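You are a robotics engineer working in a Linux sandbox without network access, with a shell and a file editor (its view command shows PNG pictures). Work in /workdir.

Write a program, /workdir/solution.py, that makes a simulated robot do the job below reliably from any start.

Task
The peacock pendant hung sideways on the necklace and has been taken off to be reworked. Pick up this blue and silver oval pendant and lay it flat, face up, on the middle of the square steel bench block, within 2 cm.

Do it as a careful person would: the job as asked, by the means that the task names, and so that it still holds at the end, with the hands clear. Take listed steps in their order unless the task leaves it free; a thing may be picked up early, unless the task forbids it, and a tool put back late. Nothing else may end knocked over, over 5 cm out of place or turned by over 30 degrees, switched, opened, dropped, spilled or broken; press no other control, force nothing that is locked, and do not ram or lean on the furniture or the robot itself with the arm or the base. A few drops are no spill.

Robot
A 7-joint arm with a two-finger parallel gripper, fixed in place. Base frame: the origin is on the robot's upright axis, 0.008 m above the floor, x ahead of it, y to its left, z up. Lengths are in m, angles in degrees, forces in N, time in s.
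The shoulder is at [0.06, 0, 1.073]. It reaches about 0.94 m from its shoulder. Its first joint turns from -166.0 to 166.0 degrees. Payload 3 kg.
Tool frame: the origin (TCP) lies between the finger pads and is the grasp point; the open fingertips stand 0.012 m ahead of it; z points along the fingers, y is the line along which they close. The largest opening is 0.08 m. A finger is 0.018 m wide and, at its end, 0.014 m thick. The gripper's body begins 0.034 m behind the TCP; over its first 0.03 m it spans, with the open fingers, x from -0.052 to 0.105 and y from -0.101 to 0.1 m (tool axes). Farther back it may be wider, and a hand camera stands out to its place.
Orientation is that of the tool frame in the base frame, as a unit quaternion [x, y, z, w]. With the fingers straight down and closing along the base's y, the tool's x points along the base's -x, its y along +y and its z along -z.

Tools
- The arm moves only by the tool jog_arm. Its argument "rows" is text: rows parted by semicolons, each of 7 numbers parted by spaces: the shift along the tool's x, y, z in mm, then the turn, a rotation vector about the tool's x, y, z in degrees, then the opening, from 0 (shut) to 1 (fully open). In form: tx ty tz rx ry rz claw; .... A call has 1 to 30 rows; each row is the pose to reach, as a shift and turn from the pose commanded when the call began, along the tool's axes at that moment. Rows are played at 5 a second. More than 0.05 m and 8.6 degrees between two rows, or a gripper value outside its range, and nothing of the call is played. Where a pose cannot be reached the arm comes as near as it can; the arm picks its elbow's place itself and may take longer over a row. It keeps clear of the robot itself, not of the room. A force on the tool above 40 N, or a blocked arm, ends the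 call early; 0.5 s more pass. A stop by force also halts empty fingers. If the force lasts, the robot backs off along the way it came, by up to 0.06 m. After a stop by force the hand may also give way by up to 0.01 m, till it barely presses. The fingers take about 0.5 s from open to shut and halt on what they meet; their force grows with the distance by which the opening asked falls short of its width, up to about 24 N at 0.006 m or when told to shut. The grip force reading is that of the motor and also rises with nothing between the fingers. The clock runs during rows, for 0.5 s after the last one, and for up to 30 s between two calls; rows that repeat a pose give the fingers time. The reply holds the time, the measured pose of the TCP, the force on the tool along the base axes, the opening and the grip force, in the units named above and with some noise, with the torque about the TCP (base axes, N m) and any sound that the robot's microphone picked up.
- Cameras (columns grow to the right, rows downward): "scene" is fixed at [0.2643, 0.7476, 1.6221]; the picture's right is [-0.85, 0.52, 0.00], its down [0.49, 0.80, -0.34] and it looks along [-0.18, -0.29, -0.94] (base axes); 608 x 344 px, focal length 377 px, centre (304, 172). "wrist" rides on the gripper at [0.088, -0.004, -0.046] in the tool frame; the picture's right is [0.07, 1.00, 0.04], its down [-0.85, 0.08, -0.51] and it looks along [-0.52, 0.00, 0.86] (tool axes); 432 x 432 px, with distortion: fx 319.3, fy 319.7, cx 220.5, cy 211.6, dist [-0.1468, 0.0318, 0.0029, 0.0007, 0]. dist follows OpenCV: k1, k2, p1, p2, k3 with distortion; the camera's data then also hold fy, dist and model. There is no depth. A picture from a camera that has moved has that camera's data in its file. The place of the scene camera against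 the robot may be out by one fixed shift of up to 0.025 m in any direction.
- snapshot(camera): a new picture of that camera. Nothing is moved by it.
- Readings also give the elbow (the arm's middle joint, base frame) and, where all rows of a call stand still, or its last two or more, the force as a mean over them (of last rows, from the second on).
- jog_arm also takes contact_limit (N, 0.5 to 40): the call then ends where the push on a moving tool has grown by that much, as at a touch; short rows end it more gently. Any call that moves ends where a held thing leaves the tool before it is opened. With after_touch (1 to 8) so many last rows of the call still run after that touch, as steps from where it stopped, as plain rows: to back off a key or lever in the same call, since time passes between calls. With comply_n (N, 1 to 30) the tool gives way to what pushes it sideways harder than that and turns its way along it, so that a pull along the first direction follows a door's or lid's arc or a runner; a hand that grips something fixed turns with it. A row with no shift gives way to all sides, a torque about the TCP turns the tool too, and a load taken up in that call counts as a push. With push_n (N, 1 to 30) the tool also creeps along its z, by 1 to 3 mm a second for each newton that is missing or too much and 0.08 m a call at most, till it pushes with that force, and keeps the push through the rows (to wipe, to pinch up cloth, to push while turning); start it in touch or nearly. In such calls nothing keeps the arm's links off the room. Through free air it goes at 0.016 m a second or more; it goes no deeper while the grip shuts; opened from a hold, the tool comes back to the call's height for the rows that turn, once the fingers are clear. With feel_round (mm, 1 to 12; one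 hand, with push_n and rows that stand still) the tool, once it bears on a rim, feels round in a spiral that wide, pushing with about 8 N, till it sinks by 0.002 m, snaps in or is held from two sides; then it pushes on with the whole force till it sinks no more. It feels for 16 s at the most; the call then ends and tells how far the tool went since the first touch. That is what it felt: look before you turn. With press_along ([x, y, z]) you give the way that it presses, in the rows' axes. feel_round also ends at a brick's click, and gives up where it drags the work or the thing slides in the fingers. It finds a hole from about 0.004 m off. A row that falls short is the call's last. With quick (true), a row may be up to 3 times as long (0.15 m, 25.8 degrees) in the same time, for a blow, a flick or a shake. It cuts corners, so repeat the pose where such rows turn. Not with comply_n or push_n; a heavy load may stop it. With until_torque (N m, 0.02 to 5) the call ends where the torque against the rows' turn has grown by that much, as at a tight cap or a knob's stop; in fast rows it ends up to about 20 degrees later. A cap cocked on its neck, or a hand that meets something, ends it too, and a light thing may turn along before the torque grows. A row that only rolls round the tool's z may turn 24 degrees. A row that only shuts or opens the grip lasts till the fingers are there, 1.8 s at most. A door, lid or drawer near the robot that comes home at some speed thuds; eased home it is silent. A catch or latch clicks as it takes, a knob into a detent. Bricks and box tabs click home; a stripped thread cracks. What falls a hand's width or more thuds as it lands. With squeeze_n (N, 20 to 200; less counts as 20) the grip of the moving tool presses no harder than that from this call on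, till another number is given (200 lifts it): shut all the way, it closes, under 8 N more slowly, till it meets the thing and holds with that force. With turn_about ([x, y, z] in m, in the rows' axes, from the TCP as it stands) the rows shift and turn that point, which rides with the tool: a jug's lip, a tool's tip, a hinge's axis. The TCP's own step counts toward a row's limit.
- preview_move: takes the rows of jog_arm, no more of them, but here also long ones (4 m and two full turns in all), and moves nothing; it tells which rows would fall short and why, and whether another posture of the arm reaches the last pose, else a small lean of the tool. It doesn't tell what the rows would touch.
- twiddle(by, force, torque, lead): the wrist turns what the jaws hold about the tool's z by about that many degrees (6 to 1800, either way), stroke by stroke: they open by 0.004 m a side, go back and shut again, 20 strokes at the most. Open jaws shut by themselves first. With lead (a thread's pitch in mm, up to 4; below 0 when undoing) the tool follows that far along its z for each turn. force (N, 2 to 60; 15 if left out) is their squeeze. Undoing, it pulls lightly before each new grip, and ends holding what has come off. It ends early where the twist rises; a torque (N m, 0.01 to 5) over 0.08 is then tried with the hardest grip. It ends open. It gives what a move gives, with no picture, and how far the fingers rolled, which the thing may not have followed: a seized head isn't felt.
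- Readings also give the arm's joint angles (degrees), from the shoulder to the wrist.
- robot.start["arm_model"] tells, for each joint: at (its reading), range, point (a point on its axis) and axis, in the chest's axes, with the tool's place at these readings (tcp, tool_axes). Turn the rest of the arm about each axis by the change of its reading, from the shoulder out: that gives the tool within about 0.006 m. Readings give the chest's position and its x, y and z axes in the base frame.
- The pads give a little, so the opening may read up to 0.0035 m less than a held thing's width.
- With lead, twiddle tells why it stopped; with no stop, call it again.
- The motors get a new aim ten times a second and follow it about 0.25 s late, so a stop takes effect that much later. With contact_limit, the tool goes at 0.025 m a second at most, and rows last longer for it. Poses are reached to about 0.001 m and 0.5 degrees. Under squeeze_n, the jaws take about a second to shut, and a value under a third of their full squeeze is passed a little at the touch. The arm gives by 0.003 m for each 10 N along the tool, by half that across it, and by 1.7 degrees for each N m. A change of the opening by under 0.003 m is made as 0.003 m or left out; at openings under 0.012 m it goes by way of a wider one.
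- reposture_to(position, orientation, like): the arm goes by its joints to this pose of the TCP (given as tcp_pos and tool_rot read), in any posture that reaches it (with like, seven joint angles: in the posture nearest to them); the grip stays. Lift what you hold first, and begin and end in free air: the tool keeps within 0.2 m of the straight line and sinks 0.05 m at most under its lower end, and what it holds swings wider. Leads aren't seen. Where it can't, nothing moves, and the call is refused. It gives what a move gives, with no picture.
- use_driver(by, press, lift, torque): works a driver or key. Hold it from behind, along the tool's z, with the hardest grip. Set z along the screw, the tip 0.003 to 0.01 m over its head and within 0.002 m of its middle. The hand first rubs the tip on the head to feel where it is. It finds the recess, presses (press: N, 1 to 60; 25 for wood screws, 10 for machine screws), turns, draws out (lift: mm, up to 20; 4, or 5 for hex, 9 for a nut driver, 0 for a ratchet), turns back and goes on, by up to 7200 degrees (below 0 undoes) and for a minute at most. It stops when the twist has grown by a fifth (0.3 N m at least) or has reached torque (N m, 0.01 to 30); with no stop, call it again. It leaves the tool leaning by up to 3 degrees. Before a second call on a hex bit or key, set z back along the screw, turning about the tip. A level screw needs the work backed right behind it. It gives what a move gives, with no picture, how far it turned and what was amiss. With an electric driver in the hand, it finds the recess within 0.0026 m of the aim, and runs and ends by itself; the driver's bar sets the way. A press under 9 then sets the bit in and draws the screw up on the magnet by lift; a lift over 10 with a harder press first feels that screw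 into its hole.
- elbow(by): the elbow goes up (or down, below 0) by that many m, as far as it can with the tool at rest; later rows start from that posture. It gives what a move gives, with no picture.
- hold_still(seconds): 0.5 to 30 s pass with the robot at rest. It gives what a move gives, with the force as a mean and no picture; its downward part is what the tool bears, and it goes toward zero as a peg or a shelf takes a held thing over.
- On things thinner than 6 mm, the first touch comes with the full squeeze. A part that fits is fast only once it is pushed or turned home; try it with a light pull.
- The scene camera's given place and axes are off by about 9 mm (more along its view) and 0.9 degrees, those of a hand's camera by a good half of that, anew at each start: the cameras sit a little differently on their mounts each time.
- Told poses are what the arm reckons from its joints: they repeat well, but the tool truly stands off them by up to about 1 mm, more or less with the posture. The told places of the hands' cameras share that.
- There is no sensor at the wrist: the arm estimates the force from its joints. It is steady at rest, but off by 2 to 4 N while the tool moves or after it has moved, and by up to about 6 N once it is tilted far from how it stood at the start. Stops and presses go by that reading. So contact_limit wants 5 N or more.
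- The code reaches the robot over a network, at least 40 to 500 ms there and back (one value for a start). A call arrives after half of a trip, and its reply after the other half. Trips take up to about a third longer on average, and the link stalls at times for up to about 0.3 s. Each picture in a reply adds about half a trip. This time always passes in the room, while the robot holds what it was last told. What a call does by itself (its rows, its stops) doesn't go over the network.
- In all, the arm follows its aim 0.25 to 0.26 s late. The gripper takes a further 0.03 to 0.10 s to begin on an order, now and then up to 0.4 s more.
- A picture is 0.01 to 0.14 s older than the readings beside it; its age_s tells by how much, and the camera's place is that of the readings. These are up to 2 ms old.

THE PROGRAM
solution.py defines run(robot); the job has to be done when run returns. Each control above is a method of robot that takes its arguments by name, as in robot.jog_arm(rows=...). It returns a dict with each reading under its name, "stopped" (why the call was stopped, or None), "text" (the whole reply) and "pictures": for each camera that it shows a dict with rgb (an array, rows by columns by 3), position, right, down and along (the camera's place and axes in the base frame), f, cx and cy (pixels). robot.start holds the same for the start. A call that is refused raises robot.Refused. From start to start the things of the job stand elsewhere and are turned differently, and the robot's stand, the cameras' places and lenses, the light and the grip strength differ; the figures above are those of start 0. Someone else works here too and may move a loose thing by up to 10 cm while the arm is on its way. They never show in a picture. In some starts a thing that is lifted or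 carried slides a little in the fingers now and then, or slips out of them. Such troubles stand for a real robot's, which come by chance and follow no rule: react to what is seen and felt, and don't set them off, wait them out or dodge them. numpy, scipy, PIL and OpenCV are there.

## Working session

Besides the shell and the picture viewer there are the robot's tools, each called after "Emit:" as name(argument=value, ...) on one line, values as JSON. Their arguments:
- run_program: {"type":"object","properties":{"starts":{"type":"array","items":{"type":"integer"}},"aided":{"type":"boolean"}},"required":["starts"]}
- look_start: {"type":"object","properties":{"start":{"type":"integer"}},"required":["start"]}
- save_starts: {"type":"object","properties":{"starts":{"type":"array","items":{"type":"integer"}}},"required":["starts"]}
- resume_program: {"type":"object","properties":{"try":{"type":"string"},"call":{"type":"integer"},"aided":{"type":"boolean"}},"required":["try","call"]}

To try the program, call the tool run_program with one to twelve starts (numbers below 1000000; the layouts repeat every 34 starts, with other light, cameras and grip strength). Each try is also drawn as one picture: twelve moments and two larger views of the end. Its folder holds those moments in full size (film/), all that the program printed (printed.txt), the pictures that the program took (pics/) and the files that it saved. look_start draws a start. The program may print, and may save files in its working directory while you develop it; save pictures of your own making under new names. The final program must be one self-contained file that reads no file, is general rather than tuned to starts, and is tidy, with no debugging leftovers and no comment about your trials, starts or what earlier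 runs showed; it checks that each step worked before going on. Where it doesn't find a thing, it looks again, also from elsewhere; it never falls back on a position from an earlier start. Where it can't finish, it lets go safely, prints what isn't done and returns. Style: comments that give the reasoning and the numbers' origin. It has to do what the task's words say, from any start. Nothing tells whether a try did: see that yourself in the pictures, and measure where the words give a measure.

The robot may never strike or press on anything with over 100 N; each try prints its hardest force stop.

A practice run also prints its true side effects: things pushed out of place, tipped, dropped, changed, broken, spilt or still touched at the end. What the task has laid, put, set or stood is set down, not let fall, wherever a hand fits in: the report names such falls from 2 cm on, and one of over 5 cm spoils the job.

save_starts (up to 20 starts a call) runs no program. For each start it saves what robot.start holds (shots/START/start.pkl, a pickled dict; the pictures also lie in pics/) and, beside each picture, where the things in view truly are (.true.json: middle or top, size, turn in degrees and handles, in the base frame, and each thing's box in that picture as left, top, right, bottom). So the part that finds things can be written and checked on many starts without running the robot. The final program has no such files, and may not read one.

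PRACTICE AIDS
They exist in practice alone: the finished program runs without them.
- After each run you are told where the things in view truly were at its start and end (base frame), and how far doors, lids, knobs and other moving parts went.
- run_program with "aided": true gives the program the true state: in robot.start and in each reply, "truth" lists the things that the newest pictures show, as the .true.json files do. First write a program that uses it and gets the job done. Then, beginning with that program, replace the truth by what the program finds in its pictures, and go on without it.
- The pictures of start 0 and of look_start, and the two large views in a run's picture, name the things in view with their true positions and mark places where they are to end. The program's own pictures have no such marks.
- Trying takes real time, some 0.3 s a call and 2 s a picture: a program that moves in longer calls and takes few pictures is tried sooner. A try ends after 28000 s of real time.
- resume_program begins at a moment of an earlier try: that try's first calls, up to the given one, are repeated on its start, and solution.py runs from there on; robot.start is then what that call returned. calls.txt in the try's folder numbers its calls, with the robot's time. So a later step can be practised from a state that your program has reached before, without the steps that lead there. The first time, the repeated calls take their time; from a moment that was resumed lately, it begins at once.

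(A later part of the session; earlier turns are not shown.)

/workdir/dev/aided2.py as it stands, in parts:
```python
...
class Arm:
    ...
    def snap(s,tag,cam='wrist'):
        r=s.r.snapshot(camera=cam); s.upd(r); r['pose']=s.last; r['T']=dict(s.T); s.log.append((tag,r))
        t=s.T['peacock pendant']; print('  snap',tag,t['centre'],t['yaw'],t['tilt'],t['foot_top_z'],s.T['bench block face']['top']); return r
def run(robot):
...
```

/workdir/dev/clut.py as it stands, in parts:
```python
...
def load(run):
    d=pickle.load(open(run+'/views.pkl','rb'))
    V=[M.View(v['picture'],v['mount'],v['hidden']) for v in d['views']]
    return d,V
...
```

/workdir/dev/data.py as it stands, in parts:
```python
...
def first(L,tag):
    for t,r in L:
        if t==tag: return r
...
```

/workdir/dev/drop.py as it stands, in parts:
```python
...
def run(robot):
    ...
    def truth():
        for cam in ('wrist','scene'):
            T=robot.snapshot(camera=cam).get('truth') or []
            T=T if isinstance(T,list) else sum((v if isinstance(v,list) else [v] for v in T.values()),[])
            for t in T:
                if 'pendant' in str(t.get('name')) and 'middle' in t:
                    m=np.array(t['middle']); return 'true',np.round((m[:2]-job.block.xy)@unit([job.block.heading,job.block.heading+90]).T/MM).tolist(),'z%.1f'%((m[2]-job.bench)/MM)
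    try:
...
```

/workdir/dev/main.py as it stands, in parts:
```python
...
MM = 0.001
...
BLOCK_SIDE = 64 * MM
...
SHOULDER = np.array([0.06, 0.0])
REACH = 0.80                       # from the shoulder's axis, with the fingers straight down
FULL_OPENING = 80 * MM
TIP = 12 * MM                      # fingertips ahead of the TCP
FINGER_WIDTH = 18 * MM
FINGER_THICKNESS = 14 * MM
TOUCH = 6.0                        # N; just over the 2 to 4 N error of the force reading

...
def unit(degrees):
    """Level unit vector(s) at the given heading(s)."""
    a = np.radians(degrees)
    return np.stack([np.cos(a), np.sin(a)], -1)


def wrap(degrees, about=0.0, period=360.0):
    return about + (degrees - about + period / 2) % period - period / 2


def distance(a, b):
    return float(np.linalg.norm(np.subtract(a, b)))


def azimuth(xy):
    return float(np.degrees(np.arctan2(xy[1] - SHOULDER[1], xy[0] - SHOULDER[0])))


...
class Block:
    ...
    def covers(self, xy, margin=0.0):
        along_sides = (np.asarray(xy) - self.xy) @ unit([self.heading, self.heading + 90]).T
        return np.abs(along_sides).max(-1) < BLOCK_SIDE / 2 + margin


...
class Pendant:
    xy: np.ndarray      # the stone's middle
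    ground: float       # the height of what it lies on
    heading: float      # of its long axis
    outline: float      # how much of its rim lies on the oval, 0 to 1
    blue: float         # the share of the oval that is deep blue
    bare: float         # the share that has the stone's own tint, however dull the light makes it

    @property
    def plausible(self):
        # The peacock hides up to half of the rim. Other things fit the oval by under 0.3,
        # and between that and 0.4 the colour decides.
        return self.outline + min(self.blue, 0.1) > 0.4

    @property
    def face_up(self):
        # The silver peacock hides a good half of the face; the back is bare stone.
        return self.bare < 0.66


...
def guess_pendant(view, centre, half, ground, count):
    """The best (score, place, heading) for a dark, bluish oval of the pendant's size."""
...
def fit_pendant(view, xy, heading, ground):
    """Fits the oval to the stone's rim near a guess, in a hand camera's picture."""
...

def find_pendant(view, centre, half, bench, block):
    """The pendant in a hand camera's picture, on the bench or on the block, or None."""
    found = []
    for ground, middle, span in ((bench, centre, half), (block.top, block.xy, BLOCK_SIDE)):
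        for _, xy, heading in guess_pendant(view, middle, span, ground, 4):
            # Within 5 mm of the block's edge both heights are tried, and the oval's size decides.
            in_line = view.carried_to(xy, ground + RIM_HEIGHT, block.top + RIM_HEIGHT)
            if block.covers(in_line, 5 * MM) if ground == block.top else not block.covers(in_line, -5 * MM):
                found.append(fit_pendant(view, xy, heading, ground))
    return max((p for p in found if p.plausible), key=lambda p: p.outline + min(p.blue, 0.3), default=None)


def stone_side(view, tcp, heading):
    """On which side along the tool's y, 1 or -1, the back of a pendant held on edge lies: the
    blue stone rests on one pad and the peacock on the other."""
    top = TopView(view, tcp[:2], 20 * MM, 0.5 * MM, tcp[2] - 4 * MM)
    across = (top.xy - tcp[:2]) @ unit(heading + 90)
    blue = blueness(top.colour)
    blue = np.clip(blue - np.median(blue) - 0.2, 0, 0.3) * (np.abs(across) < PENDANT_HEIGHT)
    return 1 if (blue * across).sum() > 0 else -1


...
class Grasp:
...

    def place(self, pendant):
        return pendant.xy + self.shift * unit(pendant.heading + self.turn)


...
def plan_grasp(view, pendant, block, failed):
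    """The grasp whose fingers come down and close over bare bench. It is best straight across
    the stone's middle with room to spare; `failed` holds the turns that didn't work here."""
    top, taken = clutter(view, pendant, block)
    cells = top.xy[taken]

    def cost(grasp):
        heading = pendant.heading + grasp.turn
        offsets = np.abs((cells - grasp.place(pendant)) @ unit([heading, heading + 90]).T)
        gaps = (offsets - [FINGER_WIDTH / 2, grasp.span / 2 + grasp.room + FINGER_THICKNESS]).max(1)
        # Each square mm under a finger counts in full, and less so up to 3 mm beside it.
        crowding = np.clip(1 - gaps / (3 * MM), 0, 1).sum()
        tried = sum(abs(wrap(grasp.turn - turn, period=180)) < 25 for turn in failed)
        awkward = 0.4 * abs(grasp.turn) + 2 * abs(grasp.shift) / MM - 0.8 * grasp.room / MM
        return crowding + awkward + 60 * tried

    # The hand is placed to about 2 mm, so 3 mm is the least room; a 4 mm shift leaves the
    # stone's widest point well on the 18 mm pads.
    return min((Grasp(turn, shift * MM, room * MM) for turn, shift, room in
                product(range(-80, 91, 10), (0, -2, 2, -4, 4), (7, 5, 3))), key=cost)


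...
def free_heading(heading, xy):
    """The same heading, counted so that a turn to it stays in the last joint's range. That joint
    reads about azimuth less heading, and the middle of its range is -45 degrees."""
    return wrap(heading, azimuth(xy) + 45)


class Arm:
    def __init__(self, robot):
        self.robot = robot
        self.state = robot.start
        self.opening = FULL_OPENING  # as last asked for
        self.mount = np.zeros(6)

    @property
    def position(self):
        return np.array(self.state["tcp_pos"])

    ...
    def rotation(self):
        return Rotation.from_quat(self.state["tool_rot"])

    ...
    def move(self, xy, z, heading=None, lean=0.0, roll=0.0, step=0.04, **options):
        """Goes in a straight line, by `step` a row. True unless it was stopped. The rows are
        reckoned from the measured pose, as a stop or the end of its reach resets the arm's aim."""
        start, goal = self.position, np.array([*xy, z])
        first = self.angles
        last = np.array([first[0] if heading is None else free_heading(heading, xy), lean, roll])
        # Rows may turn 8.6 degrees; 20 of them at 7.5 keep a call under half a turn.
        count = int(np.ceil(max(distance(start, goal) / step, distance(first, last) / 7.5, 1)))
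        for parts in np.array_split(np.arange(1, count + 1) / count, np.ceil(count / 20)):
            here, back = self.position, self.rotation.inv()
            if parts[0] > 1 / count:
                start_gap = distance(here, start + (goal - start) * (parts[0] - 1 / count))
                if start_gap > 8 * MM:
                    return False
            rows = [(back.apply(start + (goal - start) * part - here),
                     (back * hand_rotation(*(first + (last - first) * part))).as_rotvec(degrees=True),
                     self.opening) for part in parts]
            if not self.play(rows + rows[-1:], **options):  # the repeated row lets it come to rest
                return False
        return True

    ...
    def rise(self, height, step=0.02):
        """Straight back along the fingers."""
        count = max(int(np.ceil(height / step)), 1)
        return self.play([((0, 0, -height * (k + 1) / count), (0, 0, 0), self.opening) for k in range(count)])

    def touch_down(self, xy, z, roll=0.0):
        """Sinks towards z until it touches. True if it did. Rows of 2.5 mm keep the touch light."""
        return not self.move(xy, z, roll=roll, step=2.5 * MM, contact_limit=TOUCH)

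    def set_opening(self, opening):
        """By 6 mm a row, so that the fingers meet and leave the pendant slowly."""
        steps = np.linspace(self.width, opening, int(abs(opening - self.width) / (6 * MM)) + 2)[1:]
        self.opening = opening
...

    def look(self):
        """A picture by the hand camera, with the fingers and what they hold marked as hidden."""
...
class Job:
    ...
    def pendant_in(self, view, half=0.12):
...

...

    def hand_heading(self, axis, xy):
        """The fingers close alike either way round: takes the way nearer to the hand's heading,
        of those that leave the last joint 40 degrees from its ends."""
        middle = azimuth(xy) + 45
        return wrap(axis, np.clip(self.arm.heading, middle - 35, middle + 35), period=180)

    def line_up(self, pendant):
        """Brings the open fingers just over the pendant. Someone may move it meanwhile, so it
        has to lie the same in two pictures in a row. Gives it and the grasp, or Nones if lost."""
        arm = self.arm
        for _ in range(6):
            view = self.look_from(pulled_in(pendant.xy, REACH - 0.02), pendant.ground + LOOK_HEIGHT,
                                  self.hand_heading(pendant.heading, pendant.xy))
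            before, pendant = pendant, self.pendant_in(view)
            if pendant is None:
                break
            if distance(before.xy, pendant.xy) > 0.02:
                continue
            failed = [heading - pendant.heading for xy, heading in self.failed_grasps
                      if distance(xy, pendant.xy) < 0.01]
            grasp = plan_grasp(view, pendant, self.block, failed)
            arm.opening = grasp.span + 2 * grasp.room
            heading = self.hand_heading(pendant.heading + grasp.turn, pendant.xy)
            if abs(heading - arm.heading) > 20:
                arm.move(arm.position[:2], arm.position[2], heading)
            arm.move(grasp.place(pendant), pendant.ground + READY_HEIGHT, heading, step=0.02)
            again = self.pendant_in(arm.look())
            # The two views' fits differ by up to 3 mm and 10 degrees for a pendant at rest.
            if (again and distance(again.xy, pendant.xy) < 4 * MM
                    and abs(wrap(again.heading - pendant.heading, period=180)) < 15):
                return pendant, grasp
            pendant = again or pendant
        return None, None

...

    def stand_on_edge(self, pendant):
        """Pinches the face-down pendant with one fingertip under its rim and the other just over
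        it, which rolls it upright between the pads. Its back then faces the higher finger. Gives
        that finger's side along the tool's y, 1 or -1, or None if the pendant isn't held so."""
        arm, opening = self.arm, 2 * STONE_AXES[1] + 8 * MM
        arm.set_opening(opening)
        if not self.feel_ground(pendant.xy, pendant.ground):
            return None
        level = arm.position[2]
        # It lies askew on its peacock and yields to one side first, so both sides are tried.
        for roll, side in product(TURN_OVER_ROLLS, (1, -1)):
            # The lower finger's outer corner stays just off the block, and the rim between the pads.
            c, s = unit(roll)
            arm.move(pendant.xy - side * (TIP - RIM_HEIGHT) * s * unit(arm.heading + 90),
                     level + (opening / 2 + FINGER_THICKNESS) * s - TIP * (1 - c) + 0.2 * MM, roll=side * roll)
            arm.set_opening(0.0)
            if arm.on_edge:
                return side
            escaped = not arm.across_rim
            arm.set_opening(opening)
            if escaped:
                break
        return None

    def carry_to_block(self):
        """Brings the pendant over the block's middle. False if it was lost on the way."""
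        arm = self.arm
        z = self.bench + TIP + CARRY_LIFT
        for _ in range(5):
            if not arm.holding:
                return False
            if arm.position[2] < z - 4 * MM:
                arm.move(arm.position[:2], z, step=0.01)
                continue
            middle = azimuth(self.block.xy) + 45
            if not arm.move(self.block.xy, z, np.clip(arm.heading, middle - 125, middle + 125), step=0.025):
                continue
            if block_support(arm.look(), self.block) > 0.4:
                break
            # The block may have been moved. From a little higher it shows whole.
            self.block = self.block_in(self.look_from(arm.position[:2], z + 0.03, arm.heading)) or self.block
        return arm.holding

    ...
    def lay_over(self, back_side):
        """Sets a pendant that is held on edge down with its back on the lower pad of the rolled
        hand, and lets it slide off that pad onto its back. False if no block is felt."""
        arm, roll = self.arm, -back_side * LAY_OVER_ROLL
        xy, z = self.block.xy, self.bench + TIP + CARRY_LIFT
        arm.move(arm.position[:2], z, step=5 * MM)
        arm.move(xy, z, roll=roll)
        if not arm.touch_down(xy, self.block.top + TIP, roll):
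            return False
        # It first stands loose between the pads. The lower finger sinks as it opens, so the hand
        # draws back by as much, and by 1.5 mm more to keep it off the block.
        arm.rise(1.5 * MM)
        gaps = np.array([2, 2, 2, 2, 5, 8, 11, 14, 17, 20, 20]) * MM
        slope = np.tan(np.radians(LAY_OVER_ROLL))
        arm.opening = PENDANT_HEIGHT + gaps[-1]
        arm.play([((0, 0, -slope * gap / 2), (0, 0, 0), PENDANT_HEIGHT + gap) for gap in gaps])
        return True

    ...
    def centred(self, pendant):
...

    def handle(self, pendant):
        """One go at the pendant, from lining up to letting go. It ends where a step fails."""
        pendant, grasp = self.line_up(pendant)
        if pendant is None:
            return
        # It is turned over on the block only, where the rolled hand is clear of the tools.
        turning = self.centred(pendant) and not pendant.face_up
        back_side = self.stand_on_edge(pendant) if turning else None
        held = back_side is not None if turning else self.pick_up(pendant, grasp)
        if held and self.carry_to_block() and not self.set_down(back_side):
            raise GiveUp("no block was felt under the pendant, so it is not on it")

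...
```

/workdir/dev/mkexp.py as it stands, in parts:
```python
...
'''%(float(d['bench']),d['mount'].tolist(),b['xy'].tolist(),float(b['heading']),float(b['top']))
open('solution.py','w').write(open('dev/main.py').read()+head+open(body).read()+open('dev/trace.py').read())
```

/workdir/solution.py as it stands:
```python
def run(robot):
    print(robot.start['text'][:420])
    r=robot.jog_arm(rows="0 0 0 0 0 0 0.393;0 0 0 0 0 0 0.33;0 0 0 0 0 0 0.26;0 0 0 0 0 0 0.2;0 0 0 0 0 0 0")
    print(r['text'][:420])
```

Emit:
resume_program(try="028_start28", call=55)

```text
start 28: the program ran to its end; ended at 76 s after 1 calls; force stops 1, the hardest at 40 N; side effects: none; picture: runs/029_start28/film.png
truly, at the start (base frame, m): peacock pendant middle [0.18, 0.641, 0.767], turned 111.0 degrees; bench block face top [0.33, 0.668, 0.78], turned -40.0 degrees; steel bench block middle [0.33, 0.668, 0.77], turned -34.0 degrees; copper disc middle [0.28, 0.722, 0.762], turned -23.0 degrees; copper disc middle [0.256, 0.782, 0.762], turned -7.0 degrees; copper disc middle [0.341, 0.729, 0.762], turned -86.0 degrees; flat-nose pliers handle middle [0.473, 0.521, 0.766], turned to -0.0 degrees (shut 17.0, open 0.0)
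truly, at the end (base frame, m): peacock pendant middle [0.344, 0.694, 0.786], turned 110.0 degrees; bench block face top [0.33, 0.668, 0.78], turned -41.0 degrees; steel bench block middle [0.33, 0.668, 0.77], turned -35.0 degrees; copper disc middle [0.341, 0.729, 0.762], turned -86.0 degrees; copper disc middle [0.28, 0.722, 0.762], turned -23.0 degrees; turquoise bead middle [0.386, 0.633, 0.765], turned 28.0 degrees; carnelian bead middle [0.45, 0.635, 0.765], turned -46.0 degrees; copper disc middle [0.256, 0.782, 0.762], turned -7.0 degrees; digital caliper middle [0.413, 0.827, 0.765], turned -29.0 degrees; caliper slide middle [0.394, 0.851, 0.767], slid to 0.022 (shut 0.0, open 0.1); flat-nose pliers handle middle [0.473, 0.521, 0.766], turned to -0.0 degrees (shut 17.0, open 0.0); chasing hammer middle [0.223, 0.87, 0.773], turned 41.0 degrees; flat-nose pliers middle [0.51, 0.528, 0.766], turned 87.0 degrees; chain-nose pliers handle middle [0.595, 0.352, 0.765], turned to -0.0 degrees (shut 17.0, open 0.0); chain-nose pliers middle [0.598, 0.316, 0.765], turned -9.0 degrees
truly, parts that move: flat-nose pliers handle turns from 17 (shut) to 0 (open) degrees: -0 at the start, -0 to -0 on the way, -0 at the end; chain-nose pliers handle turns from 17 (shut) to 0 (open) degrees: -0 at the start, -0 to -0 on the way, -0 at the end; caliper slide slides from 0 (shut) to 100 (open) mm: 22 at the start, 22 to 22 on the way, 22 at the end
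time: 74.9
tcp_pos: [0.3432, 0.6942, 0.7925]
tool_rot: [-0.17, 0.985, -0.001, 0.0]
ft_force: [-0.8, 1.9, 2.8]
wrist_torque: [-0.39, -0.21, 0.13]
gripper_width: 0.0367
gripper_force: 0.1
joint angles: [71.4, 57.4, -5.1, 71.3, 5.4, 51.6, 45.7]
elbow: [0.166, 0.292, 1.1741]
joints allow a turn about the tool's z of: [80.0, -280.0]
chest position: [0.0001, 0.0, 1.0729]
chest axes: [[1.0, 0.0, 0.0], [0.0, 1.0, 0.0], [0.0,
time: 75.6
tcp_pos: [0.3432, 0.6943, 0.7926]
tool_rot: [-0.169, 0.986, -0.001, 0.0]
ft_force: [-0.1, 1.6, 2.8]
mean force: [-1.91, -0.09, 8.51]
wrist_torque: [-0.45, -0.13, 0.12]
gripper_width: 0.0367
gripper_force: 0.0
joint angles: [71.4, 57.4, -5.1, 71.2, 5.4, 51.6, 45.8]
elbow: [0.166, 0.292, 1.1741]
joints allow a turn about the tool's z of: [80.0, -280.0]
chest position: [0.0001, -0.0002, 1.0729]
chest axes: [[
```

```bash
cd /workdir && cat > dev/t15.py <<'E'
import json,glob,numpy as np,re
P=[];B=[]
pos=lambda t:[v for k,v in t.items() if k in('middle','top','position','centre','at','pos')][0]
for d in glob.glob('shots/*'):
    T={}
    for f in glob.glob(d+'/**/*.true.json',recursive=True):
        j=json.load(open(f)); j=j if isinstance(j,list) else j.get('things',j)
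        for t in j: T[t['name']]=t
    if 'peacock pendant' in T:
        if not P: print(T['peacock pendant'])
        m=pos(T['peacock pendant']); P.append((round(np.hypot(m[0]-.06,m[1]),3),round(m[2],3)))
    if 'bench block face' in T: m=pos(T['bench block face']); B.append((round(np.hypot(m[0]-.06,m[1]),3),round(m[2],3)))
print(len(P),np.array(sorted(P)[-6:]).tolist(),np.array(sorted(P)[:3]).tolist()); print(len(B),np.array(sorted(B)[-8:]).tolist())
for f in sorted(glob.glob('runs/*/log.txt')):
    L=open(f).read(); 
    if 'calibrate' not in L: continue
    L0=L.split('pick_up')[0]
    p=np.array([m.split() for m in re.findall(r'-> Pendant\(\[(.*?)\]',L0)],float); b=np.array([m.split() for m in re.findall(r'-> Block\(\[(.*?)\]',L)],float)
    if len(p) and (np.ptp(p,axis=0).max()>0.01 or np.ptp(b,axis=0).max()>0.006): print(f[5:18],'pendant',np.ptp(p,axis=0).round(3),'r',np.hypot(p[[0,-1],0]-.06,p[[0,-1],1]).round(2),'block',np.ptp(b,axis=0).round(3))
E
python dev/t15.py
```

```text
{'name': 'peacock pendant', 'centre': [0.18, 0.553, 0.773], 'size': [0.022, 0.038, 0.011], 'yaw': 39.0, 'tilt': 0, 'foot_top_z': [0.767, 0.779], 'box': [301, 219, 315, 241]}
100 [[0.676, 0.775], [0.676, 0.775], [0.676, 0.775], [0.705, 0.762], [0.705, 0.762], [0.706, 0.762]] [[0.386, 0.767], [0.386, 0.767], [0.386, 0.767]]
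100 [[0.777, 0.78], [0.785, 0.773], [0.785, 0.773], [0.785, 0.773], [0.795, 0.782], [0.795, 0.782], [0.795, 0.782], [0.795, 0.782]]
006_start0/lo pendant [0.051 0.085] r [0.5  0.46] block [0.001 0.003]
007_start110/ pendant [0.004 0.08 ] r [0.61 0.53] block [0. 0.]
007_start114/ pendant [0.029 0.049] r [0.44 0.5 ] block [0.002 0.001]
007_start115/ pendant [0.082 0.023] r [0.61 0.61] block [0.001 0.001]
007_start116/ pendant [0.041 0.061] r [0.49 0.5 ] block [0.    0.002]
011_start109/ pendant [0.006 0.092] r [0.68 0.76] block [0.001 0.001]
011_start117/ pendant [0.023 0.088] r [0.57 0.49] block [0.001 0.   ]
011_start120/ pendant [0.064 0.079] r [0.48 0.58] block [0.    0.001]
028_start26/l pendant [0.059 0.025] r [0.45 0.47] block [0.004 0.006]
028_start28/l pendant [0.001 0.   ] r [0.65 0.65] block [0.007 0.005]
```

```bash
cd /workdir && cp dev/main.py dev/main_v3.py && python - <<'E'
s=open('dev/main.py').read()
def rep(a,b):
    global s
    assert s.count(a)==1,(s.count(a),a)
    s=s.replace(a,b)
def between(a,b,new):
    global s
    i=s.index(a); j=s.index(b,i); s=s[:i]+new+s[j:]
between('def find_pendant(','def stone_side(','''def find_pendant(view, centre, half, bench, block):
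    """The pendant in a hand camera's picture, on the block or else on the bench, or None."""
    def best(ground, middle, span, possible):
        fits = [fit_pendant(view, xy, heading, ground)
                for _, xy, heading in guess_pendant(view, middle, span, ground, 4) if possible(xy)]
        return max((p for p in fits if p.plausible), key=lambda p: p.outline + min(p.blue, 0.3), default=None)

    # It may overhang the block by half. One that lies behind the block shows in nearly the same
    # place, but with that half of its rim hidden.
    on_block = best(block.top, block.xy, BLOCK_SIDE, lambda xy: block.covers(xy, 6 * MM))
    if on_block and block.covers(on_block.xy, (2 if on_block.outline > 0.45 else -4) * MM):
        return on_block
    return best(bench, centre, half, lambda xy: not block.covers(xy))


''')
between('''    @property
    def square(self):''','    def place(self, pendant):','')
between('    def cost(grasp):','    # The hand is placed to about','''    def cost(grasp):
        heading = pendant.heading + grasp.turn
        offsets = np.abs((cells - grasp.place(pendant)) @ unit([heading, heading + 90]).T)
        gaps = (offsets - [FINGER_WIDTH / 2, grasp.span / 2 + grasp.room + FINGER_THICKNESS]).max(1)
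        # Each square mm under a finger counts in full, and less so up to 3 mm beside it.
        crowding = np.clip(1 - gaps / (3 * MM), 0, 1).sum()
        awkward = 0.4 * abs(grasp.turn) + 2 * abs(grasp.shift) / MM - 0.8 * grasp.room / MM
        # Two failures outweigh a turn by 30 degrees.
        tried = 10 * sum(abs(wrap(grasp.turn - turn, period=180)) < 25 for turn in failed)
        # The hand leans along its heading, so only the outward part of that adds to the reach.
        outwards = abs(unit(heading) @ unit(azimuth(pendant.xy)))
        beyond = distance(grasp.place(pendant), SHOULDER) - REACH - MOST_LEAN * LEAN_GAIN * outwards ** 2
        return crowding + awkward + tried + 10 * max(beyond / MM, 0)

''')
rep('''REACH = 0.80                       # from the shoulder's axis, with the fingers straight down
''','''REACH = 0.79                       # from the shoulder's axis, with the fingers straight down
LEAN_GAIN = 3.6 * MM               # more for each degree that the 0.21 m long hand points outwards
MOST_LEAN = 20                     # degrees; the gripper's body then still clears the block
MOST_LEAN_ON_CAMERA = 8            # the same towards the side where the camera stands out
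''')
rep('''    @property
    def holding(self):''','''    @property
    def tips(self):
        """The height of the fingertips' lowest corner."""
        corner = [FINGER_WIDTH / 2, self.width / 2 + FINGER_THICKNESS, TIP]
        return self.position[2] - np.abs(self.rotation.as_matrix()[2]) @ corner

    @property
    def holding(self):''')
rep('''        last = np.array([first[0] if heading is None else free_heading(heading, xy), lean, roll])
''','''        heading = first[0] if heading is None else free_heading(heading, xy)
        last = np.array([heading, lean + reaching_lean(xy, heading), roll])
''')
rep('''class Arm:
''','''def reaching_lean(xy, heading):
    """The lean that points the fingers outwards to a place beyond their upright reach. It is
    twice the least, which then also does for a heading 45 degrees off the arm's line."""
    needed = max(distance(xy, SHOULDER) - REACH, 0) / LEAN_GAIN
    return np.clip(-2 * needed * unit(heading) @ unit(azimuth(xy)), -MOST_LEAN_ON_CAMERA, MOST_LEAN)


class Arm:
''')
between('    def hand_heading(self','    def line_up(self','''    def hand_heading(self, axis, xy):
        """The fingers close alike either way round. Takes the way nearer to the one wished for,
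        of those that leave the last joint 20 degrees from its ends."""
        middle, wish = azimuth(xy) + 45, self.arm.heading
        if self.block.covers(xy, 0.05) and not self.block.covers(xy):
            wish = azimuth(self.block.xy - xy + SHOULDER)  # seen from this side, the block hides nothing
        if distance(xy, SHOULDER) > REACH + 0.01:
            wish = azimuth(xy) + 180  # with the camera outermost, the hand can lean further
        return wrap(axis, np.clip(wrap(wish, middle), middle - 70, middle + 70), period=180)

''')
between('            again = self.pendant_in(arm.look())','    def stand_on_edge(','''            view = arm.look()
            again = fit_pendant(view, pendant.xy, pendant.heading, pendant.ground)
            # The two views' fits differ by up to 3 mm and 15 degrees for a pendant at rest.
            if (again.plausible and distance(again.xy, pendant.xy) < 4 * MM
                    and abs(again.heading - pendant.heading) < 20):
                return pendant, grasp
            pendant = self.pendant_in(view) or pendant
        return None, None

    def feel_ground(self, xy, ground):
        """Lowers the open fingers until their tips touch the ground, and eases them just off it.
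        False if they meet something else, as a touch over 3 mm early or a push aside shows."""
        arm = self.arm
        if not arm.touch_down(xy, ground + TIP - 6 * MM):
            arm.move(xy, ground + arm.position[2] - arm.tips)  # both fingers are beside the block
        if arm.tips > ground + 3 * MM or distance(arm.position[:2], xy) > 3 * MM:
            return False
        arm.rise(EASE)
        return True

    def pick_up(self, pendant, grasp):
        """Pinches the pendant by its rim. True if it is held."""
        arm = self.arm
        # The rim is only 4 mm up and a higher grip rolls the stone over.
        if self.feel_ground(grasp.place(pendant), pendant.ground):
            arm.set_opening(0.0)
            if arm.on_edge or (arm.across_rim and arm.width < grasp.span + 3 * MM):
                return True
            arm.set_opening(grasp.span + 2 * grasp.room)
        self.failed_grasps.append((pendant.xy, arm.heading))
        return False

''')
rep('''level + (opening / 2 + FINGER_THICKNESS) * s - TIP * (1 - c) + 0.2 * MM, roll=side * roll)''','''level + (opening / 2 + FINGER_THICKNESS) * s - TIP * (1 - c), roll=side * roll)''')
rep('''        level = arm.position[2]
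''','''        level = arm.position[2] - EASE / 2
''')
rep('''TOUCH = 6.0 ''','''EASE = 0.6 * MM                    # frees the fingertips after a touch, so that they drag nothing
TOUCH = 6.0 ''')
rep('''            middle = azimuth(self.block.xy) + 45
            if not arm.move(self.block.xy, z, np.clip(arm.heading, middle - 125, middle + 125), step=0.025):
''','''            if not arm.move(self.block.xy, z, self.hand_heading(azimuth(self.block.xy), self.block.xy), step=0.025):
''')
rep('''        """Brings the pendant over the block's middle. False if it was lost on the way."""''','''        """Brings the pendant over the block's middle, in line with the arm. False if it was lost."""''')
rep('''        arm.move(xy, z, roll=roll)
''','''        # The hand rolls towards the robot, where it doesn't run out of reach.
        arm.move(xy, z, azimuth(xy) + 90 * back_side)
        arm.move(xy, z, roll=roll)
''')
rep('''        # It is turned over on the block only, where the rolled hand is clear of the tools.
        turning = self.centred(pendant) and not pendant.face_up
''','''        # It is turned over only on the block and in line with the arm: the hand can then roll
        # to either side, clear of the tools and within reach.
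        turning = (self.centred(pendant) and not pendant.face_up
                   and abs(wrap(pendant.heading - azimuth(pendant.xy), period=180)) < 20)
''')
open('dev/main.py','w').write(s)
d=open('dev/drop.py').read()
d=d.replace("and 'middle' in t","and 'centre' in t").replace("t['middle']","t['centre']").replace("'z%.1f'%((m[2]-job.bench)/MM)","'z%.0f tilt %s'%((m[2]-job.bench)/MM,t.get('tilt'))").replace("return 'true',","return ")
open('dev/drop.py','w').write(d)
E
(cat dev/main.py; echo 'SEED=0; N=5; RANGE=(26,48)'; cat dev/drop.py dev/trace.py) > solution.py; python -c "import ast;ast.parse(open('solution.py').read())"
```

```text
(no output)
```

Emit:
run_program(starts=[26,27,28], aided=true)

```text
start 26: the program ran to its end; ended at 441 s after 305 calls; force stops 0; side effects: none; picture: runs/030_start26/film.png
truly, at the start (base frame, m): peacock pendant middle [0.339, 0.35, 0.776], turned -98.0 degrees; bench block face top [0.331, 0.719, 0.789], turned -57.0 degrees; turquoise bead middle [0.39, 0.578, 0.774], turned 13.0 degrees; flat-nose pliers middle [0.524, 0.558, 0.774], turned 45.0 degrees; flat-nose pliers handle middle [0.494, 0.577, 0.774], turned to -0.0 degrees (shut 17.0, open 0.0); copper disc middle [0.24, 0.703, 0.771], turned 9.0 degrees; steel bench block middle [0.331, 0.719, 0.779], turned -51.0 degrees
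truly, at the end (base frame, m): peacock pendant middle [0.326, 0.719, 0.795], turned 161.0 degrees; bench block face top [0.327, 0.72, 0.789], turned -58.0 degrees; turquoise bead middle [0.39, 0.578, 0.774], turned 13.0 degrees; copper disc middle [0.24, 0.703, 0.771], turned 9.0 degrees; steel bench block middle [0.327, 0.72, 0.779], turned -52.0 degrees; carnelian bead middle [0.423, 0.694, 0.774], turned -7.0 degrees; copper disc middle [0.318, 0.772, 0.771], turned -41.0 degrees; flat-nose pliers handle middle [0.494, 0.577, 0.774], turned to -0.0 degrees (shut 17.0, open 0.0); copper disc middle [0.252, 0.797, 0.771], turned -4.0 degrees; flat-nose pliers middle [0.524, 0.558, 0.774], turned 45.0 degrees; caliper slide middle [0.342, 0.822, 0.776], slid to 0.022 (shut 0.0, open 0.1); digital caliper middle [0.367, 0.803, 0.774], turned -13.0 degrees; howlite bead middle [0.541, 0.786, 0.778], turned 77.0 degrees; tiger eye bead middle [0.559, 0.781, 0.78], turned 30.0 degrees; tiger eye bead middle [0.589, 0.771, 0.78], turned 124.0 degrees; chasing hammer middle [0.233, 0.89, 0.782], turned 43.0 degrees
truly, parts that move: flat-nose pliers handle turns from 17 (shut) to 0 (open) degrees: -0 at the start, -0 to -0 on the way, -0 at the end; caliper slide slides from 0 (shut) to 100 (open) mm: 22 at the start, 22 to 22 on the way, 22 at the end; chain-nose pliers handle turns from 17 (shut) to 0 (open) degrees: -0 at the start, -0 to -0 on the way, -0 at the end; large jump ring end turns from 0 (shut) to 35 (open) degrees: 0 at the start, 0 to 0 on the way, 0 at the end; large jump ring end turns from 0 (shut) to 35 (open) degrees: -0 at the start, -0 to -0 on the way, -0 at the end; large jump ring end turns from 0 (shut) to 35 (open) degrees: -0 at the start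, -0 to -0 on the way, -0 at the end; large jump ring end turns from 0 (shut) to 35 (open) degrees: 0 at the start, 0 to 0 on the way, 0 at the end; large jump ring end turns from 0 (shut) to 35 (open) degrees: 0 at the start, 0 to 0 on the way, 0 at the end
0 ([65.0, 36.0], 'z4 tilt 167') seen DOWN -> ([-6.0, -2.0], 'z25 tilt 0') 110s
1 ([13.0, -9.0], 'z25 tilt 0') seen up -> ([1.0, -2.0], 'z25 tilt 0') 24s
slipped by itself
2 ([4.0, -4.0], 'z25 tilt 0') seen up -> ([2.0, -0.0], 'z25 tilt 0') 24s
3 ([77.0, 11.0], 'z4 tilt 167') seen DOWN -> ([-1.0, -8.0], 'z25 tilt 0') 93s
4 ([-4.0, -24.0], 'z25 tilt 0') seen up -> ([-0.0, -1.0], 'z25 tilt 0') 24s

start 27: the program ran to its end; ended at 1195 s after 628 calls; force stops 0; side effects: none; picture: runs/030_start27/film.png
truly, at the start (base frame, m): peacock pendant middle [0.119, 0.574, 0.756], turned 42.0 degrees; bench block face top [0.377, 0.704, 0.769], turned -37.0 degrees
truly, at the end (base frame, m): peacock pendant middle [0.35, 0.749, 0.756], turned -24.0 degrees; bench block face top [0.378, 0.705, 0.769], turned -37.0 degrees; copper disc middle [0.302, 0.684, 0.751], turned -55.0 degrees; turquoise bead middle [0.419, 0.579, 0.754], turned 8.0 degrees; steel bench block middle [0.378, 0.705, 0.76], turned -31.0 degrees; flat-nose pliers handle middle [0.488, 0.555, 0.755], turned to -0.0 degrees (shut 17.0, open 0.0); flat-nose pliers middle [0.506, 0.527, 0.754], turned 19.0 degrees; copper disc middle [0.307, 0.784, 0.751], turned -4.0 degrees; copper disc middle [0.434, 0.77, 0.751], turned 0.0 degrees; caliper slide middle [0.426, 0.863, 0.757], slid to 0.022 (shut 0.0, open 0.1); chasing hammer middle [0.296, 0.832, 0.763], turned 74.0 degrees; digital caliper middle [0.456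, 0.855, 0.755], turned 9.0 degrees
truly, parts that move: flat-nose pliers handle turns from 17 (shut) to 0 (open) degrees: -0 at the start, -0 to -0 on the way, -0 at the end; caliper slide slides from 0 (shut) to 100 (open) mm: 22 at the start, 22 to 22 on the way, 22 at the end; large jump ring end turns from 0 (shut) to 35 (open) degrees: 0 at the start, 0 to 0 on the way, 0 at the end; large jump ring end turns from 0 (shut) to 35 (open) degrees: -0 at the start, -0 to -0 on the way, -0 at the end; large jump ring end turns from 0 (shut) to 35 (open) degrees: -0 at the start, -0 to -0 on the way, -0 at the end; large jump ring end turns from 0 (shut) to 35 (open) degrees: 0 at the start, 0 to 0 on the way, 0 at the end
0 ([10.0, -5.0], 'z24 tilt 0') seen up -> ([1.0, 1.0], 'z24 tilt 0') 26s
1 ([25.0, 46.0], 'z5 tilt 0') seen up GIVEUP the pendant could not be laid face up on the block's middle

start 28: the program ran to its end; ended at 375 s after 283 calls; force stops 0; side effects: stray bead was pushed out of place; picture: runs/030_start28/film.png
truly, at the start (base frame, m): peacock pendant middle [0.18, 0.641, 0.767], turned 111.0 degrees; bench block face top [0.33, 0.668, 0.78], turned -40.0 degrees; steel bench block middle [0.33, 0.668, 0.77], turned -34.0 degrees; copper disc middle [0.28, 0.722, 0.762], turned -23.0 degrees; copper disc middle [0.256, 0.782, 0.762], turned -7.0 degrees; copper disc middle [0.341, 0.729, 0.762], turned -86.0 degrees; flat-nose pliers handle middle [0.473, 0.521, 0.766], turned to -0.0 degrees (shut 17.0, open 0.0)
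truly, at the end (base frame, m): peacock pendant middle [0.331, 0.664, 0.786], turned 174.0 degrees; bench block face top [0.331, 0.666, 0.78], turned -40.0 degrees; steel bench block middle [0.331, 0.666, 0.77], turned -34.0 degrees; copper disc middle [0.28, 0.722, 0.762], turned -23.0 degrees; carnelian bead middle [0.45, 0.635, 0.765], turned -46.0 degrees; copper disc middle [0.341, 0.729, 0.762], turned -86.0 degrees; turquoise bead middle [0.472, 0.58, 0.765], turned 70.0 degrees; flat-nose pliers handle middle [0.473, 0.521, 0.766], turned to -0.0 degrees (shut 17.0, open 0.0); flat-nose pliers middle [0.51, 0.528, 0.766], turned 87.0 degrees; copper disc middle [0.256, 0.782, 0.762], turned -7.0 degrees; ear wire middle [0.543, 0.696, 0.765], turned -27.0 degrees; howlite bead middle [0.519, 0.755, 0.769], turned -35.0 degrees; ear wire middle [0.562, 0.685, 0.765], turned -41.0 degrees; digital caliper middle [0.413, 0.827, 0.765], turned -29.0 degrees; howlite bead middle [0.544, 0.736, 0.769], turned 59.0 degrees; caliper slide middle [0.394, 0.851, 0.767], slid to 0.022 (shut 0.0, open 0.1)
truly, parts that move: flat-nose pliers handle turns from 17 (shut) to 0 (open) degrees: -0 at the start, -0 to -0 on the way, -0 at the end; chain-nose pliers handle turns from 17 (shut) to 0 (open) degrees: -0 at the start, -0 to -0 on the way, -0 at the end; caliper slide slides from 0 (shut) to 100 (open) mm: 22 at the start, 22 to 22 on the way, 22 at the end; large jump ring end turns from 0 (shut) to 35 (open) degrees: 0 at the start, 0 to 0 on the way, 0 at the end; large jump ring end turns from 0 (shut) to 35 (open) degrees: -0 at the start, -0 to -0 on the way, -0 at the end; large jump ring end turns from 0 (shut) to 35 (open) degrees: 0 at the start, 0 to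 0 on the way, 0 at the end; large jump ring end turns from 0 (shut) to 35 (open) degrees: -0 at the start, -0 to -0 on the way, -0 at the end
0 ([27.0, 5.0], 'z24 tilt 0') seen up -> ([3.0, -1.0], 'z24 tilt 0') 23s
1 ([3.0, -62.0], 'z3 tilt 167') seen DOWN -> ([0.0, -0.0], 'z24 tilt 0') 63s
2 ([5.0, -44.0], 'z5 tilt 0') seen up -> ([5.0, 2.0], 'z24 tilt 0') 34s
3 ([-23.0, -73.0], 'z3 tilt 167') seen DOWN -> ([-0.0, -1.0], 'z24 tilt 0') 80s
4 ([-43.0, 8.0], 'z5 tilt 0') seen up -> ([-1.0, 1.0], 'z24 tilt 0') 26s
```

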